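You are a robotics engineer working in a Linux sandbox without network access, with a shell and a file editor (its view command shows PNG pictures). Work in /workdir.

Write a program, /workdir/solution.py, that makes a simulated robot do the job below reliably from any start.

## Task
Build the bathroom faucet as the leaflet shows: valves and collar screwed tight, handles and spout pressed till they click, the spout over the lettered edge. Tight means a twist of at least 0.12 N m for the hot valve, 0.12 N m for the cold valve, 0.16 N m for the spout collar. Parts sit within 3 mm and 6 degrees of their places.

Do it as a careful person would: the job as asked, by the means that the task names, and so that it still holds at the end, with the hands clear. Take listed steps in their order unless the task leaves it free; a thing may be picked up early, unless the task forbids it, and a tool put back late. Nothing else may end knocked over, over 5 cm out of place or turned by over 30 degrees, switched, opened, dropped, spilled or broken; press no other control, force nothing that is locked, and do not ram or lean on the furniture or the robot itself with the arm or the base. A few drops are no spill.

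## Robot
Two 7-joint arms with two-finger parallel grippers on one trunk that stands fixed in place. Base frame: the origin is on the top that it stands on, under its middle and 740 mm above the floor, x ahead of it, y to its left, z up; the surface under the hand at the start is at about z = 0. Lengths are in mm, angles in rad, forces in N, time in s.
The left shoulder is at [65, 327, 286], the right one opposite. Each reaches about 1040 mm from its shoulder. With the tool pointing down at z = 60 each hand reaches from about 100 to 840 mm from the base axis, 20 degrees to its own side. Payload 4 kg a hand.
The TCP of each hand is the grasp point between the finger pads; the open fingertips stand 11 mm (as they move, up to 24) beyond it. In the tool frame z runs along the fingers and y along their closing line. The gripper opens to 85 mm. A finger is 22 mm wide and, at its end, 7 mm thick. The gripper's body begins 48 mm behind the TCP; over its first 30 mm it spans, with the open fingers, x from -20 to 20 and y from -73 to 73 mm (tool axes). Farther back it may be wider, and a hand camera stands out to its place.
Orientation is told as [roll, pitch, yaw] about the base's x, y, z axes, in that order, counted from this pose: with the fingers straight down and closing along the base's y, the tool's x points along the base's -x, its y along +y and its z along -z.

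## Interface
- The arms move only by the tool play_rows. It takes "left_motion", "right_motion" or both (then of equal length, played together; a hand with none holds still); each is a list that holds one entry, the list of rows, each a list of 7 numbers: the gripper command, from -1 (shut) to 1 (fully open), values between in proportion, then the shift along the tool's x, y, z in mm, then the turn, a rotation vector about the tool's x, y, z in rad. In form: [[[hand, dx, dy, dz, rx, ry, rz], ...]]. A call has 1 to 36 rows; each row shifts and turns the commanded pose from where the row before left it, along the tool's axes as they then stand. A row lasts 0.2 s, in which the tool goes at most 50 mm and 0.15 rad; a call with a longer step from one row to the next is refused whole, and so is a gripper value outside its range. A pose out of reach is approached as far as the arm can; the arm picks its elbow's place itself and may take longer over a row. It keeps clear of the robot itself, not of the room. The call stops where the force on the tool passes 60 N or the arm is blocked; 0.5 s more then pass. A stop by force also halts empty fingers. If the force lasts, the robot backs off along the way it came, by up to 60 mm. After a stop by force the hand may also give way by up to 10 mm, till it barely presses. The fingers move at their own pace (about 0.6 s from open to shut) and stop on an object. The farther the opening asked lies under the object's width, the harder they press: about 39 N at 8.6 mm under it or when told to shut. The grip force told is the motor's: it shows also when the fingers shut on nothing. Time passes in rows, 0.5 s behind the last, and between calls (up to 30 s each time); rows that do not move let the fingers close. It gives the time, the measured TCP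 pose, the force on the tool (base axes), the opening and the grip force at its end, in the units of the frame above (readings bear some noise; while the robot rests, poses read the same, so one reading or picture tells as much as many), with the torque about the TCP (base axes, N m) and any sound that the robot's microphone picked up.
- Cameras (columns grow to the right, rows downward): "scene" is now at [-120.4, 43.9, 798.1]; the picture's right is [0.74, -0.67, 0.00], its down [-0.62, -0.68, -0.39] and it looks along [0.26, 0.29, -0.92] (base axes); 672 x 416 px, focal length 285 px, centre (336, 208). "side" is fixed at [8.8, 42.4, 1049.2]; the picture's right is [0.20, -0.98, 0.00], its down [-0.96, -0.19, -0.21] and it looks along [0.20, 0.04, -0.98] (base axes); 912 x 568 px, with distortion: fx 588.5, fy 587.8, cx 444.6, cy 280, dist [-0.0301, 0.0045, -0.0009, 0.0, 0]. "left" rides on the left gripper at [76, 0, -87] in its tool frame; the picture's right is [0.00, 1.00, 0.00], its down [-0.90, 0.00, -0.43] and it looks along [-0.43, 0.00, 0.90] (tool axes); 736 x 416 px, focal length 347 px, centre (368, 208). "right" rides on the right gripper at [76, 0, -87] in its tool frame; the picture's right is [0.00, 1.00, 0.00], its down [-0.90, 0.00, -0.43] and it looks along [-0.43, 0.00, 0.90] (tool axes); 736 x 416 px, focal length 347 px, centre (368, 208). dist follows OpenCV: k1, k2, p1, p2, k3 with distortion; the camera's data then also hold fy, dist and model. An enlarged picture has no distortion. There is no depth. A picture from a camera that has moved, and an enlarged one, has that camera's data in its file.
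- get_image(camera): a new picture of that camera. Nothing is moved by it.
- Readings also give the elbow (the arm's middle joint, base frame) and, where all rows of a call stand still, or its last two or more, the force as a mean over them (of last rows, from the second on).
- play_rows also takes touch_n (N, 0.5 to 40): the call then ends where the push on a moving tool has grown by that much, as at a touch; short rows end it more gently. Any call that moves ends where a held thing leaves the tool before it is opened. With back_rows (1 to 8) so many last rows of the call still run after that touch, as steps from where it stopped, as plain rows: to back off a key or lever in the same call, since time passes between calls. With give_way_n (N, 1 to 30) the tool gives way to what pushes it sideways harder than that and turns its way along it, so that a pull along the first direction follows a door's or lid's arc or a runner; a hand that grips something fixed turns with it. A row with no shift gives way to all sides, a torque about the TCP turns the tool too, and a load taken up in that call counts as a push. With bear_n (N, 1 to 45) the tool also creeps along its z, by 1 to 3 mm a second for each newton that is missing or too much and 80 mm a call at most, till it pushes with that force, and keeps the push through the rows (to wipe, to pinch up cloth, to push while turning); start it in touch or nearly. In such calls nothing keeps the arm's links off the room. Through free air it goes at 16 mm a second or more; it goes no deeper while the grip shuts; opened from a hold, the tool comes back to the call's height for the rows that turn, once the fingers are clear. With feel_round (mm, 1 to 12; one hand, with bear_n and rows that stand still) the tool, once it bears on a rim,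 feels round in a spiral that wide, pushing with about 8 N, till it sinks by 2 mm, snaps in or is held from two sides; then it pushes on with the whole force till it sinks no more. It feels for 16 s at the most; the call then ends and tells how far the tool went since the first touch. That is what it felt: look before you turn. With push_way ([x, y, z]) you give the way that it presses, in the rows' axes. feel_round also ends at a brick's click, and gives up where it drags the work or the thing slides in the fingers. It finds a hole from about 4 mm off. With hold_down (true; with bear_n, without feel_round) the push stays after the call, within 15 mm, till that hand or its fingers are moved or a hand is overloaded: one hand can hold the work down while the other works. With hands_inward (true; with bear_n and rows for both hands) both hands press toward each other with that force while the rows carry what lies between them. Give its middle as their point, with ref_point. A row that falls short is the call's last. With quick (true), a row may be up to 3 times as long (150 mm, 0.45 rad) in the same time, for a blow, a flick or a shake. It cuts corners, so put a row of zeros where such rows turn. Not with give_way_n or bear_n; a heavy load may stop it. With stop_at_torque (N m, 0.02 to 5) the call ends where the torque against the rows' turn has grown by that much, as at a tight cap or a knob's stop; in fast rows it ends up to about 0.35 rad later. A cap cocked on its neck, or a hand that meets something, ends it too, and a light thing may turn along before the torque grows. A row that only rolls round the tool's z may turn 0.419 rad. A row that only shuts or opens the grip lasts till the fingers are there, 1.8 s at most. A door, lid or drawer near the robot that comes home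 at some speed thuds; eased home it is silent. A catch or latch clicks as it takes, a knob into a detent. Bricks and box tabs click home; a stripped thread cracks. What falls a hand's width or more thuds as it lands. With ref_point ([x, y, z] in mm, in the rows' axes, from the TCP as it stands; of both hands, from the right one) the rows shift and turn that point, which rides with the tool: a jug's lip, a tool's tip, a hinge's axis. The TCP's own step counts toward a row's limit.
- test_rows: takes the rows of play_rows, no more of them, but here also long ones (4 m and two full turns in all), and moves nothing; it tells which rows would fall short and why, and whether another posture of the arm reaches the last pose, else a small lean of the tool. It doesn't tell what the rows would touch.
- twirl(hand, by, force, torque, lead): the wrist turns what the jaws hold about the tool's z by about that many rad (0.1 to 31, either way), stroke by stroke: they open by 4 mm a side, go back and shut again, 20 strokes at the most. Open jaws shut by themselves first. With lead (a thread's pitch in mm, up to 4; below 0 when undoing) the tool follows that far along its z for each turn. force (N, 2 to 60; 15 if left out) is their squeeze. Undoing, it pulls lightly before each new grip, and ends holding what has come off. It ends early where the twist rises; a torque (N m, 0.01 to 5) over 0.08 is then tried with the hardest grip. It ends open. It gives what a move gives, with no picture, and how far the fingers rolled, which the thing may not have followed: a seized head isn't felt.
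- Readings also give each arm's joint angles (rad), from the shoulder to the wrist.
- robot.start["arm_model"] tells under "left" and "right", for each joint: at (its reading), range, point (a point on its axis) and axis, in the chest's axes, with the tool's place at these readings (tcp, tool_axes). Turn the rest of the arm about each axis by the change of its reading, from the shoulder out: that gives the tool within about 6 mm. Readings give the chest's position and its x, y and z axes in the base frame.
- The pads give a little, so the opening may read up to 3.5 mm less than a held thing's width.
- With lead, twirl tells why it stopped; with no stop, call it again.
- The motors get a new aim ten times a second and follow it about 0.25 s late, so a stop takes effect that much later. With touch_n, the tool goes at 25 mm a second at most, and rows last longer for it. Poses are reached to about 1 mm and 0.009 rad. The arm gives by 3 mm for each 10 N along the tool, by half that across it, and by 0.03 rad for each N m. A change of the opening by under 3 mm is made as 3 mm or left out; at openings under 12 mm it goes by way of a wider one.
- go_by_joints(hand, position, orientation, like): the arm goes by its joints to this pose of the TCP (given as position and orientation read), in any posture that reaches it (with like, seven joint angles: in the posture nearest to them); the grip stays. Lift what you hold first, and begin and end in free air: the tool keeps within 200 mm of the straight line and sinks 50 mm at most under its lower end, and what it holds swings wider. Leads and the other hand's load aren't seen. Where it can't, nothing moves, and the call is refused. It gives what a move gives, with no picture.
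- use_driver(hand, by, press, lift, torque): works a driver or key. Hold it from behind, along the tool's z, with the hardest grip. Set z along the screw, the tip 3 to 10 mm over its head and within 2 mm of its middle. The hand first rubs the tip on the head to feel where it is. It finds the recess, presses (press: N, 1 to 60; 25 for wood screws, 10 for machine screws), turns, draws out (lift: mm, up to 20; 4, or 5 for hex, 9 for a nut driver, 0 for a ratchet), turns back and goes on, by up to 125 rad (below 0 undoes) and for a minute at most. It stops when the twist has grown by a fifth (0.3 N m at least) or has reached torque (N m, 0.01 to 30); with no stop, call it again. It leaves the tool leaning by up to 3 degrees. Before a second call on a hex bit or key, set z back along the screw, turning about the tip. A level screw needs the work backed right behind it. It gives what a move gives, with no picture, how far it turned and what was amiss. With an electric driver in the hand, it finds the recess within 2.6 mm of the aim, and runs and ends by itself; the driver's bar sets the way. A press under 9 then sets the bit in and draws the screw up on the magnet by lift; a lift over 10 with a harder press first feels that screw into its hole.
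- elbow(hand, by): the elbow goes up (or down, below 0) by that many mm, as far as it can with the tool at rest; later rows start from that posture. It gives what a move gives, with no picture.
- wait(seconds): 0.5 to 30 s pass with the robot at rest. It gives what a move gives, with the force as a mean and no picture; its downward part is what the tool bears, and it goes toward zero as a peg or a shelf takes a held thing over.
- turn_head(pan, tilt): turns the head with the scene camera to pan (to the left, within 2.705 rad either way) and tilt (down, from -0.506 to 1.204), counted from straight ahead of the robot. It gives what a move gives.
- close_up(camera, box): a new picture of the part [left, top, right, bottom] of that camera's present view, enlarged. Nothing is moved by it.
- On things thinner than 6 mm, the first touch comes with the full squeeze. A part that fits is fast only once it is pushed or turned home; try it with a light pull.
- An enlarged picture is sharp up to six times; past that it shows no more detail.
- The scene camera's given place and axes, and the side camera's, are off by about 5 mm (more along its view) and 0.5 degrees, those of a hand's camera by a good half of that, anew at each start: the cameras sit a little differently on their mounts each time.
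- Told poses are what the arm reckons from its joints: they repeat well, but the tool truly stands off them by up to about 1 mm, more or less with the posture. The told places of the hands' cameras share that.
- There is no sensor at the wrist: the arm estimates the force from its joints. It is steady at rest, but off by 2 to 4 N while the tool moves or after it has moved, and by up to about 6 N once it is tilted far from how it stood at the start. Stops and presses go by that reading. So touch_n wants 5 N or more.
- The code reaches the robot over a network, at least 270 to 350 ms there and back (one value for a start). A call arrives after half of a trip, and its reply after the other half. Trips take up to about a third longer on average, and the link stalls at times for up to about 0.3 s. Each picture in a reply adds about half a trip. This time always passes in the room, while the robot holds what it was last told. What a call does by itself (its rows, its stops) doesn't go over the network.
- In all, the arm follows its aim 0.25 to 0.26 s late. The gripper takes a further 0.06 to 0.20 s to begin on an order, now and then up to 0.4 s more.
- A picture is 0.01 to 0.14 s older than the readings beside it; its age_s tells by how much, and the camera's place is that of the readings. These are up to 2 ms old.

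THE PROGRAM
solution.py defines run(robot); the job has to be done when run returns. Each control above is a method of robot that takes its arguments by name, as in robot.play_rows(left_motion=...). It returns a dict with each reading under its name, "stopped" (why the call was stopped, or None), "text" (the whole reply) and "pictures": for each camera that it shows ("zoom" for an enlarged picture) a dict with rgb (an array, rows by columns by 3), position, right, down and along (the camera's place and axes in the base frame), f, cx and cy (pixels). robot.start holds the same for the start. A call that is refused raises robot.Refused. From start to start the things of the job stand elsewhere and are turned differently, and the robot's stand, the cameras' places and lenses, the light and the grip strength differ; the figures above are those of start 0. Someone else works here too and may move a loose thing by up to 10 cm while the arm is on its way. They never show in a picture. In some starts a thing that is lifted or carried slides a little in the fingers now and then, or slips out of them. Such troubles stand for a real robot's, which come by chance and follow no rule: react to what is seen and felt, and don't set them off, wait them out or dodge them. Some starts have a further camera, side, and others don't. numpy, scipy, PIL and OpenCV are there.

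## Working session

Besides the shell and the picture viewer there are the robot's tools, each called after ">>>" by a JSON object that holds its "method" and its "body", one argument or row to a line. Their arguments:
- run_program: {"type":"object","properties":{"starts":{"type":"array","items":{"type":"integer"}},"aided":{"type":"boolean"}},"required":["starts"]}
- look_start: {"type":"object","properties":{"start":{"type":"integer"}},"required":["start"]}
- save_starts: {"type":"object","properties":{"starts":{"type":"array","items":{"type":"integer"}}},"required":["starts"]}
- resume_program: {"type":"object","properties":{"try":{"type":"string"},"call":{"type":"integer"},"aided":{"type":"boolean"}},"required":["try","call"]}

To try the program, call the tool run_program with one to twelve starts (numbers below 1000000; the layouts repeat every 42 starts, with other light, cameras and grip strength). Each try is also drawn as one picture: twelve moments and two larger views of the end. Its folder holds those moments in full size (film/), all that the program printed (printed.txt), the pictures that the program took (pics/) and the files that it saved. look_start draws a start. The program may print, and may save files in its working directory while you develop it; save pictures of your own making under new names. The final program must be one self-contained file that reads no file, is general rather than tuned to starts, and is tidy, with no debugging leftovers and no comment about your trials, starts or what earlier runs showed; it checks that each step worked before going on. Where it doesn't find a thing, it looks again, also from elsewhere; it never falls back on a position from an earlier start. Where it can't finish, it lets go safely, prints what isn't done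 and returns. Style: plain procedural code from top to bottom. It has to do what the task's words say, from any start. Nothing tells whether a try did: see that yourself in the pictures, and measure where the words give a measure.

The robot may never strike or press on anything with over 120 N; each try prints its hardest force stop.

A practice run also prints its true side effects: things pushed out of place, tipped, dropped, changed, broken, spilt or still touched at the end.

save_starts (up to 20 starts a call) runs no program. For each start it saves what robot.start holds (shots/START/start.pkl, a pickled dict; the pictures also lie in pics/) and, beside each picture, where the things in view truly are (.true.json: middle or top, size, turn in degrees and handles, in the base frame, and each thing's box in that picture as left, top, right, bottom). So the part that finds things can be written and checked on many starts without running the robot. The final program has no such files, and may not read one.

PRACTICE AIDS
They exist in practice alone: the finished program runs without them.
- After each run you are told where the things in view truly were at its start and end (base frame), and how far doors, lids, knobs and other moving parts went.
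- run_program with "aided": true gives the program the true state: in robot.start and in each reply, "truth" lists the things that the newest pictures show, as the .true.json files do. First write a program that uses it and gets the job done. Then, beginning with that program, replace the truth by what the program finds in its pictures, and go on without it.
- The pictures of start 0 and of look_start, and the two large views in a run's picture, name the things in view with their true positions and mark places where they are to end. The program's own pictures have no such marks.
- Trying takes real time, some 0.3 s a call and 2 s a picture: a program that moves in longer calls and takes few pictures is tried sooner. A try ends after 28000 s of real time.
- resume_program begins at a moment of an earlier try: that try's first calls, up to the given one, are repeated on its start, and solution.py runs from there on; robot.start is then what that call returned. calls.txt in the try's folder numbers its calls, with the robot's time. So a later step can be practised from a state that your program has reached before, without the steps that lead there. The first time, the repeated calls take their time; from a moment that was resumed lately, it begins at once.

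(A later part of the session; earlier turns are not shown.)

>>> {"method": "run_program", "body": {
  "starts": [84,86,89,93,95,96,102,105,114,117,79,80]
}}

```text
start 84: the program ran to its end; ended at 1135 s after 411 calls; force stops 0; side effects: none; picture: runs/029_start84/film.png
truly, at the start (base frame, mm): valve cover middle [117.0, 139.0, 19.0], turned -64.0 degrees; valve cover middle [290.0, 535.0, 19.0], turned -70.0 degrees; plug rod middle [270.0, -76.0, 41.0], turned -79.0 degrees; hot valve middle [363.0, 355.0, 12.0], turned -28.0 degrees; hot faucet handle middle [167.0, -127.0, 13.0], turned -179.0 degrees; cold valve middle [171.0, 555.0, 12.0], turned -134.0 degrees; cold faucet handle middle [333.0, 183.0, 13.0], turned 41.0 degrees; spout collar middle [282.0, 412.0, 13.0], turned 43.0 degrees; faucet spout middle [221.0, -9.0, 80.0], turned -79.0 degrees; leaflet middle [528.0, 207.0, 133.0], turned -90.0 degrees; spout block middle [263.0, -37.0, 17.0], turned -79.0 degrees
truly, at the end (base frame, mm): valve cover middle [203.0, 306.0, 57.0], turned -79.0 degrees; valve cover middle [202.0, 155.0, 57.0], turned -145.0 degrees; plug rod middle [240.0, 230.0, 74.0], turned -64.0 degrees; hot valve middle [202.0, 305.0, 66.0], turned -149.0 degrees; hot faucet handle middle [202.0, 305.0, 90.0], turned -13.0 degrees; cold valve middle [202.0, 155.0, 66.0], turned -118.0 degrees; cold faucet handle middle [202.0, 155.0, 90.0], turned 56.0 degrees; spout collar middle [202.0, 230.0, 52.0], turned -1.0 degrees; faucet spout middle [168.0, 230.0, 111.0], turned -89.0 degrees
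The faucet is built.

start 86: the program ran to its end; ended at 1015 s after 374 calls; force stops 0; side effects: none; picture: runs/029_start86/film.png
truly, at the start (base frame, mm): valve cover middle [191.0, 252.0, 19.0], turned -94.0 degrees; valve cover middle [94.0, 235.0, 19.0], turned 144.0 degrees; plug rod middle [375.0, -201.0, 41.0], turned -59.0 degrees; hot valve middle [165.0, 125.0, 12.0], turned -98.0 degrees; hot faucet handle middle [457.0, 148.0, 13.0], turned -86.0 degrees; cold valve middle [378.0, 250.0, 12.0], turned -79.0 degrees; cold faucet handle middle [112.0, -61.0, 13.0], turned 1.0 degrees; spout collar middle [370.0, 368.0, 13.0], turned 150.0 degrees; faucet spout middle [306.0, -155.0, 80.0], turned -59.0 degrees; spout block middle [355.0, -167.0, 17.0], turned -59.0 degrees; leaflet middle [609.0, 51.0, 133.0], turned -92.0 degrees; valve block middle [262.0, 315.0, 10.0], turned -90.0 degrees
truly, at the end (base frame, mm): valve cover middle [302.0, 155.0, 57.0], turned -108.0 degrees; valve cover middle [302.0, 5.0, 57.0], turned -141.0 degrees; plug rod middle [340.0, 80.0, 74.0], turned -11.0 degrees; hot valve middle [302.0, 155.0, 66.0], turned -135.0 degrees; hot faucet handle middle [302.0, 155.0, 90.0], turned -71.0 degrees; cold valve middle [302.0, 5.0, 66.0], turned -119.0 degrees; cold faucet handle middle [302.0, 5.0, 90.0], turned 17.0 degrees; spout collar middle [302.0, 80.0, 52.0], turned 107.0 degrees; faucet spout middle [268.0, 80.0, 111.0], turned -90.0 degrees
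The faucet is built.

start 89: the program ran to its end; ended at 1081 s after 413 calls; force stops 0; side effects: none; picture: runs/029_start89/film.png
truly, at the start (base frame, mm): valve cover middle [150.0, 177.0, 19.0], turned 151.0 degrees; valve cover middle [414.0, 307.0, 19.0], turned 145.0 degrees; plug rod middle [293.0, -85.0, 41.0], turned -85.0 degrees; hot valve middle [377.0, 155.0, 18.0], turned -94.0 degrees; hot faucet handle middle [435.0, 80.0, 13.0], turned 15.0 degrees; cold valve middle [144.0, 308.0, 12.0], turned 151.0 degrees; cold faucet handle middle [64.0, 186.0, 13.0], turned -38.0 degrees; spout collar middle [443.0, 488.0, 13.0], turned 102.0 degrees; faucet spout middle [251.0, -13.0, 80.0], turned -85.0 degrees; leaflet middle [613.0, 229.0, 133.0], turned -97.0 degrees; valve block middle [262.0, 415.0, 10.0], turned -90.0 degrees; spout block middle [289.0, -45.0, 17.0], turned -85.0 degrees
truly, at the end (base frame, mm): valve cover middle [302.0, 106.0, 57.0], turned 137.0 degrees; valve cover middle [302.0, 255.0, 57.0], turned 130.0 degrees; plug rod middle [340.0, 179.0, 74.0], turned -70.0 degrees; hot valve middle [302.0, 255.0, 66.0], turned -29.0 degrees; hot faucet handle middle [302.0, 255.0, 90.0], turned 45.0 degrees; cold valve middle [302.0, 105.0, 66.0], turned 75.0 degrees; cold faucet handle middle [302.0, 105.0, 90.0], turned -68.0 degrees; spout collar middle [302.0, 180.0, 52.0], turned 28.0 degrees; faucet spout middle [268.0, 181.0, 111.0], turned -91.0 degrees
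The faucet is built.

start 93: the program ran to its end; ended at 1085 s after 406 calls; force stops 0; side effects: none; picture: runs/029_start93/film.png
truly, at the start (base frame, mm): valve cover middle [159.0, 556.0, 19.0], turned 59.0 degrees; valve cover middle [394.0, 549.0, 19.0], turned 42.0 degrees; plug rod middle [415.0, -103.0, 41.0], turned -91.0 degrees; hot valve middle [407.0, 332.0, 12.0], turned 96.0 degrees; hot faucet handle middle [469.0, 172.0, 13.0], turned -55.0 degrees; cold valve middle [122.0, 255.0, 12.0], turned -22.0 degrees; cold faucet handle middle [260.0, -95.0, 13.0], turned -163.0 degrees; spout collar middle [449.0, 435.0, 13.0], turned -42.0 degrees; faucet spout middle [381.0, -27.0, 80.0], turned -91.0 degrees; spout block middle [416.0, -63.0, 17.0], turned -91.0 degrees; leaflet middle [628.0, 282.0, 133.0], turned -89.0 degrees; valve block middle [262.0, 465.0, 10.0], turned -90.0 degrees
truly, at the end (base frame, mm): valve cover middle [302.0, 155.0, 57.0], turned -41.0 degrees; valve cover middle [301.0, 305.0, 57.0], turned 12.0 degrees; plug rod middle [340.0, 230.0, 74.0], turned -61.0 degrees; hot valve middle [302.0, 305.0, 66.0], turned -135.0 degrees; hot faucet handle middle [302.0, 305.0, 90.0], turned -28.0 degrees; cold valve middle [302.0, 155.0, 66.0], turned -100.0 degrees; cold faucet handle middle [302.0, 155.0, 90.0], turned -148.0 degrees; spout collar middle [302.0, 230.0, 52.0], turned -116.0 degrees; faucet spout middle [268.0, 230.0, 111.0], turned -91.0 degrees
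The faucet is built.

start 95: the program ran to its end; ended at 1032 s after 407 calls; force stops 0; side effects: none; picture: runs/029_start95/film.png
truly, at the start (base frame, mm): valve cover middle [350.0, 168.0, 19.0], turned -22.0 degrees; valve cover middle [290.0, 325.0, 19.0], turned -97.0 degrees; plug rod middle [225.0, -119.0, 41.0], turned -70.0 degrees; hot valve middle [163.0, 201.0, 12.0], turned 135.0 degrees; hot faucet handle middle [53.0, 124.0, 13.0], turned 112.0 degrees; cold valve middle [165.0, 115.0, 12.0], turned -9.0 degrees; cold faucet handle middle [375.0, 76.0, 13.0], turned -155.0 degrees; spout collar middle [339.0, 417.0, 13.0], turned 25.0 degrees; faucet spout middle [166.0, -61.0, 80.0], turned -70.0 degrees; spout block middle [211.0, -82.0, 17.0], turned -70.0 degrees; leaflet middle [584.0, 169.0, 133.0], turned -84.0 degrees; valve block middle [212.0, 365.0, 10.0], turned -90.0 degrees
truly, at the end (base frame, mm): valve cover middle [253.0, 205.0, 57.0], turned -22.0 degrees; valve cover middle [252.0, 55.0, 57.0], turned -112.0 degrees; plug rod middle [290.0, 130.0, 74.0], turned -70.0 degrees; hot valve middle [252.0, 205.0, 66.0], turned 92.0 degrees; hot faucet handle middle [252.0, 205.0, 90.0], turned 96.0 degrees; cold valve middle [252.0, 55.0, 66.0], turned -118.0 degrees; cold faucet handle middle [252.0, 55.0, 90.0], turned -139.0 degrees; spout collar middle [252.0, 130.0, 52.0], turned -34.0 degrees; faucet spout middle [218.0, 130.0, 111.0], turned -90.0 degrees
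The faucet is built.

start 96: the program ran to its end; ended at 1122 s after 423 calls; force stops 0; side effects: none; picture: runs/029_start96/film.png
truly, at the start (base frame, mm): valve cover middle [367.0, 396.0, 19.0], turned -94.0 degrees; valve cover middle [134.0, 430.0, 19.0], turned 38.0 degrees; plug rod middle [312.0, -9.0, 41.0], turned -97.0 degrees; hot faucet handle middle [445.0, 272.0, 13.0], turned -6.0 degrees; cold valve middle [379.0, 230.0, 12.0], turned -74.0 degrees; cold faucet handle middle [100.0, 45.0, 13.0], turned -107.0 degrees; spout collar middle [334.0, 499.0, 13.0], turned -118.0 degrees; faucet spout middle [285.0, 70.0, 80.0], turned -97.0 degrees; spout block middle [317.0, 31.0, 17.0], turned -97.0 degrees; valve block middle [212.0, 515.0, 10.0], turned -90.0 degrees; leaflet middle [597.0, 339.0, 133.0], turned -88.0 degrees
truly, at the end (base frame, mm): valve cover middle [252.0, 355.0, 57.0], turned -79.0 degrees; valve cover middle [252.0, 205.0, 57.0], turned -25.0 degrees; plug rod middle [290.0, 280.0, 74.0], turned -65.0 degrees; hot faucet handle middle [252.0, 355.0, 90.0], turned 9.0 degrees; cold valve middle [252.0, 205.0, 66.0], turned -135.0 degrees; cold faucet handle middle [252.0, 205.0, 90.0], turned 178.0 degrees; spout collar middle [252.0, 280.0, 52.0], turned -147.0 degrees; faucet spout middle [218.0, 280.0, 111.0], turned -90.0 degrees
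The faucet is built.

start 102: the program ran to its end; ended at 1154 s after 448 calls; force stops 0; side effects: none; picture: runs/029_start102/film.png
truly, at the start (base frame, mm): valve cover middle [43.0, 237.0, 19.0], turned 17.0 degrees; valve cover middle [311.0, 512.0, 19.0], turned 89.0 degrees; plug rod middle [164.0, -36.0, 41.0], turned -122.0 degrees; hot valve middle [282.0, 394.0, 12.0], turned -122.0 degrees; hot faucet handle middle [321.0, 117.0, 13.0], turned 101.0 degrees; cold valve middle [306.0, 230.0, 12.0], turned 43.0 degrees; cold faucet handle middle [308.0, 47.0, 13.0], turned 106.0 degrees; faucet spout middle [173.0, 47.0, 80.0], turned -122.0 degrees; leaflet middle [539.0, 166.0, 133.0], turned -90.0 degrees; spout block middle [185.0, -2.0, 17.0], turned -122.0 degrees; valve block middle [162.0, 465.0, 10.0], turned -90.0 degrees
truly, at the end (base frame, mm): valve cover middle [202.0, 305.0, 57.0], turned 2.0 degrees; valve cover middle [203.0, 155.0, 57.0], turned 0.0 degrees; plug rod middle [239.0, 229.0, 74.0], turned -76.0 degrees; hot valve middle [202.0, 305.0, 66.0], turned -134.0 degrees; hot faucet handle middle [202.0, 305.0, 90.0], turned 100.0 degrees; cold valve middle [202.0, 155.0, 66.0], turned -121.0 degrees; cold faucet handle middle [202.0, 155.0, 90.0], turned 121.0 degrees; spout collar middle [202.0, 230.0, 52.0], turned -153.0 degrees; faucet spout middle [168.0, 230.0, 111.0], turned -90.0 degrees
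The faucet is built.

start 105: the program ran to its end; ended at 1122 s after 427 calls; force stops 0; side effects: none; picture: runs/029_start105/film.png
truly, at the start (base frame, mm): valve cover middle [367.0, 584.0, 19.0], turned 121.0 degrees; valve cover middle [245.0, 612.0, 19.0], turned 4.0 degrees; plug rod middle [310.0, -81.0, 41.0], turned -117.0 degrees; hot valve middle [11.0, 433.0, 12.0], turned -98.0 degrees; hot faucet handle middle [9.0, 199.0, 13.0], turned 29.0 degrees; cold valve middle [264.0, 83.0, 12.0], turned 109.0 degrees; cold faucet handle middle [116.0, -36.0, 13.0], turned -60.0 degrees; spout collar middle [338.0, 303.0, 13.0], turned -112.0 degrees; faucet spout middle [312.0, 3.0, 80.0], turned -117.0 degrees; spout block middle [328.0, -45.0, 17.0], turned -117.0 degrees; leaflet middle [519.0, 260.0, 133.0], turned -92.0 degrees; valve block middle [212.0, 465.0, 10.0], turned -90.0 degrees
truly, at the end (base frame, mm): valve cover middle [251.0, 305.0, 57.0], turned 91.0 degrees; valve cover middle [253.0, 155.0, 57.0], turned -86.0 degrees; plug rod middle [290.0, 230.0, 74.0], turned -72.0 degrees; hot valve middle [252.0, 305.0, 66.0], turned -75.0 degrees; hot faucet handle middle [252.0, 305.0, 90.0], turned 14.0 degrees; cold valve middle [252.0, 155.0, 66.0], turned -135.0 degrees; cold faucet handle middle [252.0, 155.0, 90.0], turned -90.0 degrees; spout collar middle [252.0, 230.0, 52.0], turned -125.0 degrees; faucet spout middle [218.0, 230.0, 111.0], turned -91.0 degrees
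The faucet is built.

start 114: the program ran to its end; ended at 1231 s after 494 calls; force stops 0; side effects: none; picture: runs/029_start114/film.png
truly, at the start (base frame, mm): valve cover middle [385.0, 369.0, 19.0], turned -60.0 degrees; valve cover middle [56.0, 130.0, 19.0], turned 74.0 degrees; plug rod middle [337.0, -334.0, 41.0], turned -98.0 degrees; hot valve middle [522.0, 157.0, 12.0], turned 11.0 degrees; hot faucet handle middle [234.0, -176.0, 13.0], turned -4.0 degrees; cold valve middle [219.0, 41.0, 12.0], turned 146.0 degrees; cold faucet handle middle [104.0, -225.0, 13.0], turned -11.0 degrees; spout collar middle [140.0, 62.0, 13.0], turned -62.0 degrees; faucet spout middle [312.0, -255.0, 80.0], turned -98.0 degrees; spout block middle [343.0, -294.0, 17.0], turned -98.0 degrees; leaflet middle [608.0, -134.0, 133.0], turned -80.0 degrees
truly, at the end (base frame, mm): valve cover middle [302.0, -95.0, 57.0], turned -40.0 degrees; valve cover middle [303.0, 55.0, 57.0], turned 44.0 degrees; plug rod middle [340.0, -20.0, 74.0], turned -34.0 degrees; hot valve middle [302.0, 55.0, 66.0], turned -73.0 degrees; hot faucet handle middle [302.0, 55.0, 90.0], turned -19.0 degrees; cold valve middle [302.0, -95.0, 66.0], turned -27.0 degrees; cold faucet handle middle [302.0, -95.0, 90.0], turned -12.0 degrees; spout collar middle [302.0, -20.0, 52.0], turned -91.0 degrees; faucet spout middle [268.0, -19.0, 111.0], turned -92.0 degrees
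The faucet is built.

start 117: the program ran to its end; ended at 1078 s after 401 calls; force stops 0; side effects: none; picture: runs/029_start117/film.png
truly, at the start (base frame, mm): valve cover middle [306.0, 293.0, 19.0], turned 178.0 degrees; valve cover middle [86.0, 241.0, 19.0], turned 93.0 degrees; plug rod middle [258.0, -294.0, 41.0], turned -62.0 degrees; hot valve middle [28.0, 102.0, 12.0], turned 122.0 degrees; hot faucet handle middle [144.0, 115.0, 13.0], turned 170.0 degrees; cold valve middle [92.0, 29.0, 12.0], turned -100.0 degrees; cold faucet handle middle [385.0, -163.0, 13.0], turned 10.0 degrees; spout collar middle [392.0, 315.0, 13.0], turned -173.0 degrees; faucet spout middle [191.0, -244.0, 80.0], turned -62.0 degrees; leaflet middle [589.0, 133.0, 133.0], turned -91.0 degrees; valve block middle [212.0, 265.0, 10.0], turned -90.0 degrees; spout block middle [240.0, -258.0, 17.0], turned -62.0 degrees
truly, at the end (base frame, mm): valve cover middle [252.0, -45.0, 57.0], turned 163.0 degrees; valve cover middle [253.0, 105.0, 57.0], turned 108.0 degrees; plug rod middle [290.0, 30.0, 74.0], turned -32.0 degrees; hot valve middle [252.0, 105.0, 66.0], turned 75.0 degrees; hot faucet handle middle [252.0, 105.0, 90.0], turned 155.0 degrees; cold valve middle [252.0, -45.0, 66.0], turned -90.0 degrees; cold faucet handle middle [252.0, -45.0, 90.0], turned 10.0 degrees; spout collar middle [252.0, 30.0, 52.0], turned 127.0 degrees; faucet spout middle [218.0, 31.0, 111.0], turned -91.0 degrees
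The faucet is built.

start 79: the program ran to its end; ended at 1136 s after 436 calls; force stops 0; side effects: none; picture: runs/029_start79/film.png
truly, at the start (base frame, mm): valve cover middle [382.0, 492.0, 19.0], turned 12.0 degrees; valve cover middle [276.0, 600.0, 19.0], turned -33.0 degrees; plug rod middle [428.0, -17.0, 41.0], turned -63.0 degrees; hot valve middle [147.0, 500.0, 12.0], turned 135.0 degrees; hot faucet handle middle [476.0, -122.0, 13.0], turned 75.0 degrees; cold valve middle [356.0, 397.0, 12.0], turned -72.0 degrees; cold faucet handle middle [416.0, 313.0, 13.0], turned 82.0 degrees; spout collar middle [162.0, 371.0, 13.0], turned -58.0 degrees; faucet spout middle [362.0, 33.0, 80.0], turned -63.0 degrees; spout block middle [410.0, 18.0, 17.0], turned -63.0 degrees; valve block middle [262.0, 465.0, 10.0], turned -90.0 degrees; leaflet middle [638.0, 154.0, 133.0], turned -95.0 degrees
truly, at the end (base frame, mm): valve cover middle [301.0, 305.0, 57.0], turned -17.0 degrees; valve cover middle [302.0, 154.0, 57.0], turned -124.0 degrees; plug rod middle [341.0, 230.0, 74.0], turned -44.0 degrees; hot valve middle [302.0, 305.0, 66.0], turned -103.0 degrees; hot faucet handle middle [302.0, 305.0, 90.0], turned 120.0 degrees; cold valve middle [302.0, 155.0, 66.0], turned -73.0 degrees; cold faucet handle middle [302.0, 155.0, 90.0], turned 37.0 degrees; spout collar middle [302.0, 230.0, 52.0], turned 167.0 degrees; faucet spout middle [268.0, 230.0, 111.0], turned -91.0 degrees
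The faucet is built.

start 80: the program ran to its end; ended at 1560 s after 599 calls; force stops 0; side effects: none; picture: runs/029_start80/film.png
truly, at the start (base frame, mm): valve cover middle [346.0, 168.0, 19.0], turned 82.0 degrees; valve cover middle [62.0, 211.0, 19.0], turned -45.0 degrees; plug rod middle [386.0, -373.0, 41.0], turned -60.0 degrees; hot valve middle [357.0, 16.0, 12.0], turned 19.0 degrees; hot faucet handle middle [90.0, -175.0, 13.0], turned -61.0 degrees; cold valve middle [342.0, -65.0, 12.0], turned 20.0 degrees; cold faucet handle middle [405.0, -170.0, 13.0], turned -90.0 degrees; spout collar middle [292.0, 331.0, 13.0], turned -61.0 degrees; faucet spout middle [317.0, -326.0, 80.0], turned -60.0 degrees; leaflet middle [574.0, -51.0, 133.0], turned -88.0 degrees; spout block middle [365.0, -339.0, 17.0], turned -60.0 degrees
truly, at the end (base frame, mm): valve cover middle [253.0, 5.0, 57.0], turned 82.0 degrees; valve cover middle [251.0, -145.0, 57.0], turned 16.0 degrees; plug rod middle [290.0, -69.0, 74.0], turned -15.0 degrees; hot valve middle [252.0, 5.0, 66.0], turned 46.0 degrees; hot faucet handle middle [252.0, 5.0, 90.0], turned -30.0 degrees; cold valve middle [252.0, -145.0, 66.0], turned -45.0 degrees; cold faucet handle middle [252.0, -145.0, 90.0], turned -105.0 degrees; spout collar middle [252.0, -70.0, 52.0], turned -76.0 degrees; faucet spout middle [218.0, -72.0, 111.0], turned -87.0 degrees
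The faucet is built.
```

```bash
cd /workdir; ls runs/029_start96 | head; ls runs/029_start96/pics | wc -l; head -5 runs/029_start96/calls.txt | cut -c1-260; echo ...; grep -n "twirl" runs/029_start96/calls.txt | cut -c1-260 | sed -n '1,3p;12,18p'; echo; for d in runs/029_start*; do echo "$d: $(grep -c . $d/calls.txt) calls; left-tool $(grep -ci 'left the tool' $d/calls.txt); thud $(grep -ci 'thud' $d/calls.txt); snap $(grep -ci 'snap\|click' $d/calls.txt); leant $(grep -ci 'leant' $d/calls.txt); feel $(grep -c feel_round $d/calls.txt)"; done
```

```text
calls.txt
film
film.png
pics
printed.txt
solution.py
186
1 0.2 s get_image
2 1.9 s close_up
3 7.7 s go_by_joints
4 10.3 s go_by_joints
5 13.1 s go_by_joints
...
96:96 233.6 s twirl
98:98 245.1 s twirl
100:100 256.6 s twirl
118:118 361.0 s twirl
120:120 376.2 s twirl
122:122 390.7 s twirl
154:154 460.2 s twirl
156:156 471.1 s twirl
158:158 482.3 s twirl
160:160 493.6 s twirl

runs/029_start102: 448 calls; left-tool 0; thud 0; snap 0; leant 0; feel 0
runs/029_start105: 426 calls; left-tool 0; thud 0; snap 0; leant 0; feel 0
runs/029_start114: 494 calls; left-tool 0; thud 0; snap 0; leant 0; feel 0
runs/029_start117: 401 calls; left-tool 0; thud 0; snap 0; leant 0; feel 0
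runs/029_start79: 435 calls; left-tool 0; thud 0; snap 0; leant 0; feel 0
runs/029_start80: 599 calls; left-tool 0; thud 0; snap 0; leant 0; feel 0
runs/029_start84: 411 calls; left-tool 0; thud 0; snap 0; leant 0; feel 0
runs/029_start86: 374 calls; left-tool 0; thud 0; snap 0; leant 0; feel 0
runs/029_start89: 413 calls; left-tool 0; thud 0; snap 0; leant 0; feel 0
runs/029_start93: 406 calls; left-tool 0; thud 0; snap 0; leant 0; feel 0
runs/029_start95: 407 calls; left-tool 0; thud 0; snap 0; leant 0; feel 0
runs/029_start96: 423 calls; left-tool 0; thud 0; snap 0; leant 0; feel 0
```

View /workdir/runs/029_start96/film.png

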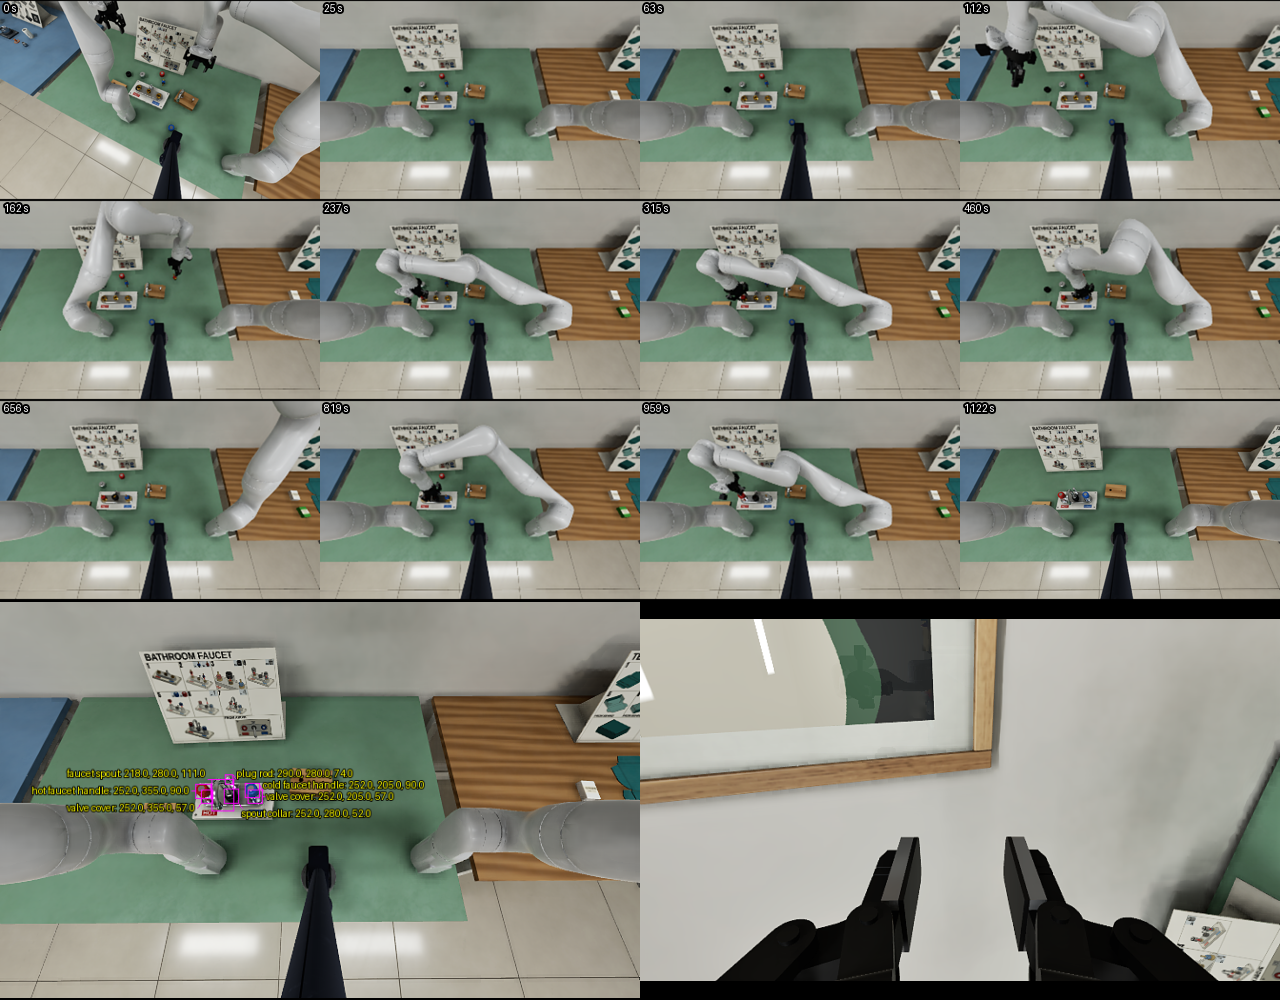

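View /workdir/runs/029_start80/film.png

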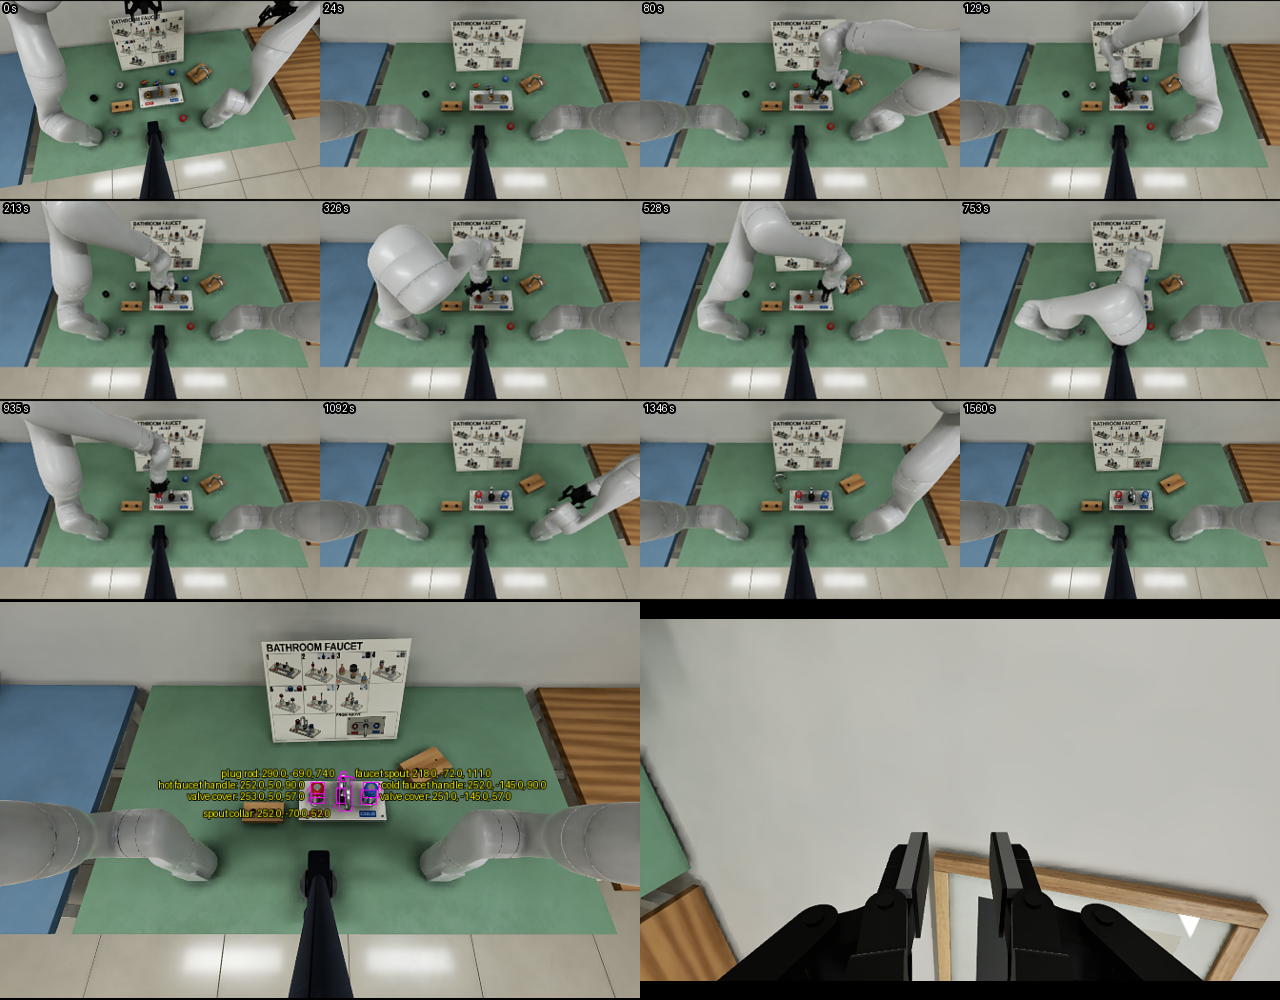

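```bash
cd /workdir; ls runs/029_start80/pics | grep png | tr '\n' ' '; echo; echo; awk '$2>1030' runs/029_start80/calls.txt | awk '{printf "%s:%d:%s ", $1,$2,substr($4,1,6)}'; echo; echo; ls runs/029_start96/pics | grep png | tr '\n' ' '; echo; cat dev/mont.py; cat dev/dbg.py | head -80
```

```text
000_left.png 000_right.png 000_scene.png 000_side.png 001_scene.png 002_zoom.png 007_scene.png 008_zoom.png 011_scene.png 012_zoom.png 013_zoom.png 014_zoom.png 016_zoom.png 017_zoom.png 018_zoom.png 019_zoom.png 025_zoom.png 028_zoom.png 031_zoom.png 034_zoom.png 041_zoom.png 044_zoom.png 047_zoom.png 050_zoom.png 054_right.png 055_zoom.png 068_zoom.png 069_zoom.png 076_zoom.png 087_zoom.png 125_zoom.png 129_left.png 130_zoom.png 150_right.png 151_zoom.png 155_right.png 156_zoom.png 167_zoom.png 168_zoom.png 174_zoom.png 177_zoom.png 183_zoom.png 217_zoom.png 224_right.png 225_zoom.png 234_zoom.png 235_zoom.png 241_zoom.png 248_zoom.png 281_zoom.png 288_right.png 289_zoom.png 299_zoom.png 300_zoom.png 306_zoom.png 309_right.png 310_zoom.png 319_zoom.png 320_zoom.png 327_zoom.png 334_left.png 335_zoom.png 344_zoom.png 345_zoom.png 351_zoom.png 354_zoom.png 362_zoom.png 365_left.png 366_zoom.png 375_zoom.png 376_zoom.png 382_zoom.png 385_zoom.png 392_zoom.png 399_right.png 400_zoom.png 408_zoom.png 409_zoom.png 415_zoom.png 417_zoom.png 423_left.png 424_zoom.png 434_zoom.png 435_left.png 437_zoom.png 438_left.png 440_zoom.png 441_left.png 443_zoom.png 444_left.png 450_right.png 451_zoom.png 455_right.png 456_zoom.png 459_right.png 460_zoom.png 477_right.png 478_zoom.png 488_zoom.png 491_right.png 492_zoom.png 494_zoom.png 497_right.png 498_zoom.png 517_left.png 518_zoom.png 520_zoom.png 526_right.png 527_zoom.png 545_left.png 546_zoom.png 548_zoom.png 551_left.png 552_zoom.png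 555_left.png 556_zoom.png 564_right.png 565_zoom.png 581_right.png 582_zoom.png 597_right.png 598_zoom.png 600_zoom.png 603_right.png 604_zoom.png 619_right.png 620_zoom.png 630_zoom.png 631_zoom.png 637_zoom.png 643_zoom.png 653_zoom.png 655_zoom.png 

371:1031:go_by_ 372:1034:go_by_ 373:1034:get_im 374:1035:close_ 375:1037:play_r 376:1038:play_r 377:1039:play_r 378:1041:play_r 379:1042:play_r 380:1044:play_r 381:1045:go_by_ 382:1047:go_by_ 383:1047:close_ 384:1049:get_im 385:1054:go_by_ 386:1055:close_ 387:1057:get_im 388:1061:go_by_ 389:1061:close_ 390:1063:get_im 391:1068:go_by_ 392:1069:close_ 393:1070:get_im 394:1075:play_r 395:1078:go_by_ 396:1081:go_by_ 397:1084:go_by_ 398:1087:go_by_ 399:1088:get_im 400:1088:close_ 401:1091:play_r 402:1093:go_by_ 403:1094:get_im 404:1094:close_ 405:1098:play_r 406:1100:go_by_ 407:1101:get_im 408:1101:close_ 409:1104:play_r 410:1105:play_r 411:1106:play_r 412:1108:play_r 413:1109:play_r 414:1110:play_r 415:1113:go_by_ 416:1117:go_by_ 417:1120:go_by_ 418:1122:go_by_ 419:1123:play_r 420:1125:play_r 421:1126:play_r 422:1127:play_r 423:1129:play_r 424:1140:go_by_ 425:1141:get_im 426:1141:close_ 427:1144:play_r 428:1145:play_r 429:1146:play_r 430:1148:play_r 431:1150:play_r 432:1151:play_r 433:1153:go_by_ 434:1159:go_by_ 435:1159:close_ 436:1163:play_r 437:1170:go_by_ 438:1170:get_im 439:1171:close_ 440:1178:go_by_ 441:1179:close_ 442:1184:play_r 443:1190:go_by_ 444:1190:get_im 445:1191:close_ 446:1194:play_r 447:1195:play_r 448:1196:play_r 449:1198:play_r 450:1200:play_r 451:1201:play_r 452:1207:go_by_ 453:1208:play_r 454:1210:play_r 455:1212:play_r 456:1213:play_r 457:1215:play_r 458:1217:go_by_ 459:1220:go_by_ 460:1223:go_by_ 461:1227:go_by_ 462:1228:go_by_ 463:1229:get_im 464:1229:close_ 465:1242:go_by_ 466:1243:close_ 467:1249:play_r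 468:1251:go_by_ 469:1254:go_by_ 470:1257:go_by_ 471:1259:go_by_ 472:1260:get_im 473:1260:close_ 474:1263:play_r 475:1264:play_r 476:1265:play_r 477:1267:play_r 478:1269:play_r 479:1270:play_r 480:1275:go_by_ 481:1276:play_r 482:1278:play_r 483:1279:play_r 484:1280:play_r 485:1282:play_r 486:1284:go_by_ 487:1287:go_by_ 488:1291:go_by_ 489:1295:go_by_ 490:1295:get_im 491:1296:close_ 492:1302:go_by_ 493:1302:close_ 494:1308:play_r 495:1318:go_by_ 496:1318:get_im 497:1319:close_ 498:1322:play_r 499:1325:go_by_ 500:1326:get_im 501:1327:close_ 502:1332:play_r 503:1333:go_by_ 504:1336:go_by_ 505:1338:go_by_ 506:1345:go_by_ 507:1352:go_by_ 508:1352:get_im 509:1353:close_ 510:1356:play_r 511:1357:play_r 512:1358:play_r 513:1360:play_r 514:1362:play_r 515:1363:play_r 516:1366:go_by_ 517:1381:go_by_ 518:1383:go_by_ 519:1385:play_r 520:1386:play_r 521:1388:play_r 522:1389:play_r 523:1393:play_r 524:1399:go_by_ 525:1399:get_im 526:1400:close_ 527:1403:play_r 528:1404:play_r 529:1405:play_r 530:1407:play_r 531:1409:play_r 532:1410:play_r 533:1418:go_by_ 534:1419:play_r 535:1421:play_r 536:1423:play_r 537:1424:play_r 538:1426:play_r 539:1432:go_by_ 540:1433:get_im 541:1433:close_ 542:1442:go_by_ 543:1442:close_ 544:1448:play_r 545:1455:go_by_ 546:1455:get_im 547:1456:close_ 548:1459:play_r 549:1460:play_r 550:1462:play_r 551:1464:play_r 552:1465:play_r 553:1466:play_r 554:1470:go_by_ 555:1472:play_r 556:1473:play_r 557:1475:play_r 558:1476:play_r 559:1477:play_r 560:1481:go_by_ 561:1485:go_by_ 562:1485:get_im 563:1486:close_ 564:1488:play_r 565:1490:play_r 566:1491:play_r 567:1493:play_r 568:1495:play_r 569:1496:play_r 570:1506:go_by_ 571:1507:go_by_ 572:1507:close_ 573:1508:close_ 574:1510:play_r 575:1511:play_r 576:1513:play_r 577:1514:play_r 578:1516:play_r 579:1516:close_ 580:1519:play_r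 581:1522:go_by_ 582:1524:go_by_ 583:1529:go_by_ 584:1534:go_by_ 585:1534:close_ 586:1535:play_r 587:1537:play_r 588:1539:play_r 589:1541:play_r 590:1543:play_r 591:1546:play_r 592:1547:play_r 593:1548:play_r 594:1550:play_r 595:1550:close_ 596:1553:go_by_ 597:1553:close_ 598:1557:go_by_ 599:1560:go_by_ 

000_left.png 000_right.png 000_scene.png 000_side.png 001_scene.png 002_zoom.png 009_scene.png 010_zoom.png 012_scene.png 013_zoom.png 014_zoom.png 015_zoom.png 017_zoom.png 018_zoom.png 019_zoom.png 020_zoom.png 021_zoom.png 023_zoom.png 027_zoom.png 030_zoom.png 033_zoom.png 036_zoom.png 044_zoom.png 047_zoom.png 050_zoom.png 054_zoom.png 058_right.png 066_left.png 067_zoom.png 088_left.png 089_zoom.png 101_zoom.png 102_zoom.png 108_zoom.png 111_zoom.png 118_zoom.png 158_zoom.png 162_right.png 163_zoom.png 175_zoom.png 176_zoom.png 183_zoom.png 187_zoom.png 221_zoom.png 227_left.png 228_zoom.png 238_zoom.png 239_zoom.png 245_zoom.png 252_zoom.png 285_zoom.png 289_right.png 290_zoom.png 299_zoom.png 300_zoom.png 306_zoom.png 313_left.png 314_zoom.png 323_zoom.png 324_zoom.png 330_zoom.png 331_zoom.png 337_zoom.png 338_zoom.png 345_zoom.png 348_left.png 349_zoom.png 358_zoom.png 359_zoom.png 365_zoom.png 371_zoom.png 380_zoom.png 384_right.png 385_zoom.png 394_zoom.png 395_zoom.png 401_zoom.png 404_zoom.png 413_zoom.png 417_right.png 418_zoom.png 428_zoom.png 429_zoom.png 435_zoom.png 437_zoom.png 442_right.png 443_zoom.png 452_zoom.png 453_zoom.png 459_zoom.png 462_zoom.png 471_zoom.png 473_zoom.png 
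import sys,cv2,numpy as np
def mont(ims,cols,w=None,labels=None):
    if w: ims=[cv2.resize(i,(w,int(i.shape[0]*w/i.shape[1])),interpolation=cv2.INTER_AREA if w<i.shape[1] else cv2.INTER_CUBIC) for i in ims]
    H=max(i.shape[0] for i in ims);W=max(i.shape[1] for i in ims)
    rows=(len(ims)+cols-1)//cols
    o=np.zeros((rows*H,cols*W,3),np.uint8)
    for k,i in enumerate(ims):
        r,c=divmod(k,cols);o[r*H:r*H+i.shape[0],c*W:c*W+i.shape[1]]=i
        if labels: cv2.putText(o,str(labels[k]),(c*W+4,r*H+16),0,0.5,(0,255,255),1,cv2.LINE_AA)
    return o
if __name__=='__main__':
    out,cols,w=sys.argv[1],int(sys.argv[2]),int(sys.argv[3])
    fs=sys.argv[4:]
    cv2.imwrite(out,mont([cv2.imread(f) for f in fs],cols,w or None,[f[-28:] for f in fs]))


import pickle
GRAINS['spout end'] = GRAINS['spout']
np.set_printoptions(precision=2, suppress=True, linewidth=170)
def extra(r):
    return ' | '.join(l for l in r['text'].split('\n') if not l.startswith(('clock', 'left_', 'right_', 'chest', 'head', 'left joints', 'right joints', 'truth')))
def brief(h, tag=''):
    r = S.now
    print(tag, f"t{r['clock']:.1f} p{r[h+'_position']} o{r[h+'_orientation']} F{r[h+'_force']} T{r[h+'_ft_torque']} w{r[h+'_gripper_width']} g{r[h+'_grip_force']} q7={joints(h)[6]}", extra(r))
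def truth(name):
    return [t for t in S.robot.get_image(camera='scene')['truth'] if t['name'] == name]
def true_things(T):
    things = {}
    for t in T:
        n, c, yaw = t['name'], np.array(t['centre']), math.radians(t['yaw'])
        if n.endswith('valve'):
            tl = math.radians(t['tilt']); a = np.array([math.sin(yaw)*math.sin(tl), -math.cos(yaw)*math.sin(tl), math.cos(tl)])
            yy = unit(np.cross(Z, a)) if tl > .1 else Y; things[n] = frame(c - 26*a - [0, 0, .5], np.c_[np.cross(yy, a), yy, a])
        elif n == 'valve cover': things['second cover' if 'first cover' in things else 'first cover'] = flat(*c[:2])
        elif n.endswith('handle'): things[n.split()[0] + ' handle'] = flat(*c[:2])
        elif n == 'spout collar': things['collar'] = flat(*c[:2])
        elif n == 'plug rod': things['rod'] = flat(*c[:2], 0, 4)
        elif n == 'faucet spout': things['spout'] = flat(*c[:2], yaw - math.pi/2, 5) @ frame((-34, 0, 0))
        elif n == 'leaflet': things[n] = flat(*c[:2], yaw + math.pi/2) @ frame((-96, 0, 0))
        else: things[n] = flat(*c[:2], yaw + math.pi/2)
    if 'valve block' in things:
        things['plate'] = things['valve block'] @ frame((40, -235, 0)); things['wall'] = things['plate'] @ frame((470, 0, 0))
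    return things
def ps(P): return f"{P[:3,3].round(1)} z{(P[:3,2]*1000).round()} y{heading(P[:3,0]):.2f}"
LINES=[]
def say(*a, quiet=False):
    LINES.append(f"{S.now['clock']:.0f} " + ' '.join(f'{x:.2f}' if isinstance(x, float) else str(x) for x in a))
    if getattr(S, 'loud', 0): print(LINES[-1])
VIEWS=[]; FOUND=[]
def _log(name, view, found=0):
    if not getattr(S, 'saving', 0): return
    if found == 0:
        view.n = len(VIEWS); say('   view', view.n, name)
        VIEWS.append(dict(tag=name, pose=view.pose, tool=getattr(view, 'tool', None), f=view.f, middle=view.middle, jpg=cv2.imencode('.jpg', view.rgb[..., ::-1], [1, 95])[1], things=dict(S.things), q={h: joints(h) for h in HANDS}, w={h: opening(h) for h in HANDS}, mount=dict(S.mount), clock=S.now['clock'], held=S.held and dict(vars(S.held)), hiding=view.hiding, toppled=set(S.toppled), table=getattr(S, 'table', None), plates=dict(S.plates), offsets={h: list(o) for h, o in S.offsets.items()}, done=list(S.done), head_error=S.head_error, fences=S.fences, truth=S.now.get('truth'), last_seen=dict(S.last_seen)))
    elif found is not None:
        FOUND.append(dict(name=name, n=view.n, cam=view.pose, **{k: v for k, v in vars(found).items()}))
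        if getattr(found, 'quality', 0) > .25: say('     found', name, round(found.quality, 2), middle_of(name, found.pose).round())
S.log = _log
NOTES=[]
def note(what, **k):
    NOTES.append(dict(what=what, clock=S.now['clock'], things=dict(S.things), q={h: joints(h) for h in HANDS}, w={h: opening(h) for h in HANDS}, held=S.held and dict(vars(S.held)), **k)); say('   note', len(NOTES) - 1, what)
_call = call
def call(control, **a):
    r = _call(control, **a); t = extra(r); t = re.sub(r'stops so far[^|]*\|?', '', t)
    odd = re.search('leant|thud|crack|left the tool|out of reach|blocked|fell short', t) or (r.get('stopped') and control != 'twirl' and 'as was asked' not in t and 'sank and bears' not in t)
    if odd: say('ODD', control, {k: v for k, v in a.items() if 'motion' not in k and k not in ('position', 'orientation', 'like')}, t[:200])
    return r
_run = run
def run(robot):
    import time
    S.saving = 1; t = time.process_time()
    try: _run(robot)
    except Exception:
        import traceback; say('CRASH', traceback.format_exc()); print('CRASH', traceback.format_exc().split('\n')[-2])
    finally:
        say('cpu', time.process_time() - t)
        open('say.txt', 'w').write('\n'.join(LINES))
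        pickle.dump((VIEWS, FOUND, {k: ({c: dict(p, rgb=p['rgb'].shape) for c, p in v.items()} if k == 'pictures' else v) for k, v in S.robot.start.items()}), open('views.pkl', 'wb'))
        pickle.dump(NOTES, open('notes.pkl', 'wb'))
```

```bash
cd /workdir/runs/029_start80/pics; python3 /workdir/dev/mont.py /workdir/view/s80.png 4 400 054_right.png 068_zoom.png 129_left.png 150_right.png 423_left.png 435_left.png 450_right.png 459_right.png 477_right.png 497_right.png 517_left.png 526_right.png 545_left.png 564_right.png 581_right.png 603_right.png 619_right.png 630_zoom.png 637_zoom.png 653_zoom.png; cd ../../029_start96/pics; python3 /workdir/dev/mont.py /workdir/view/s96.png 3 500 066_left.png 088_left.png 101_zoom.png 108_zoom.png 118_zoom.png 158_zoom.png 221_zoom.png 285_zoom.png 471_zoom.png
```

```text
(no output)
```

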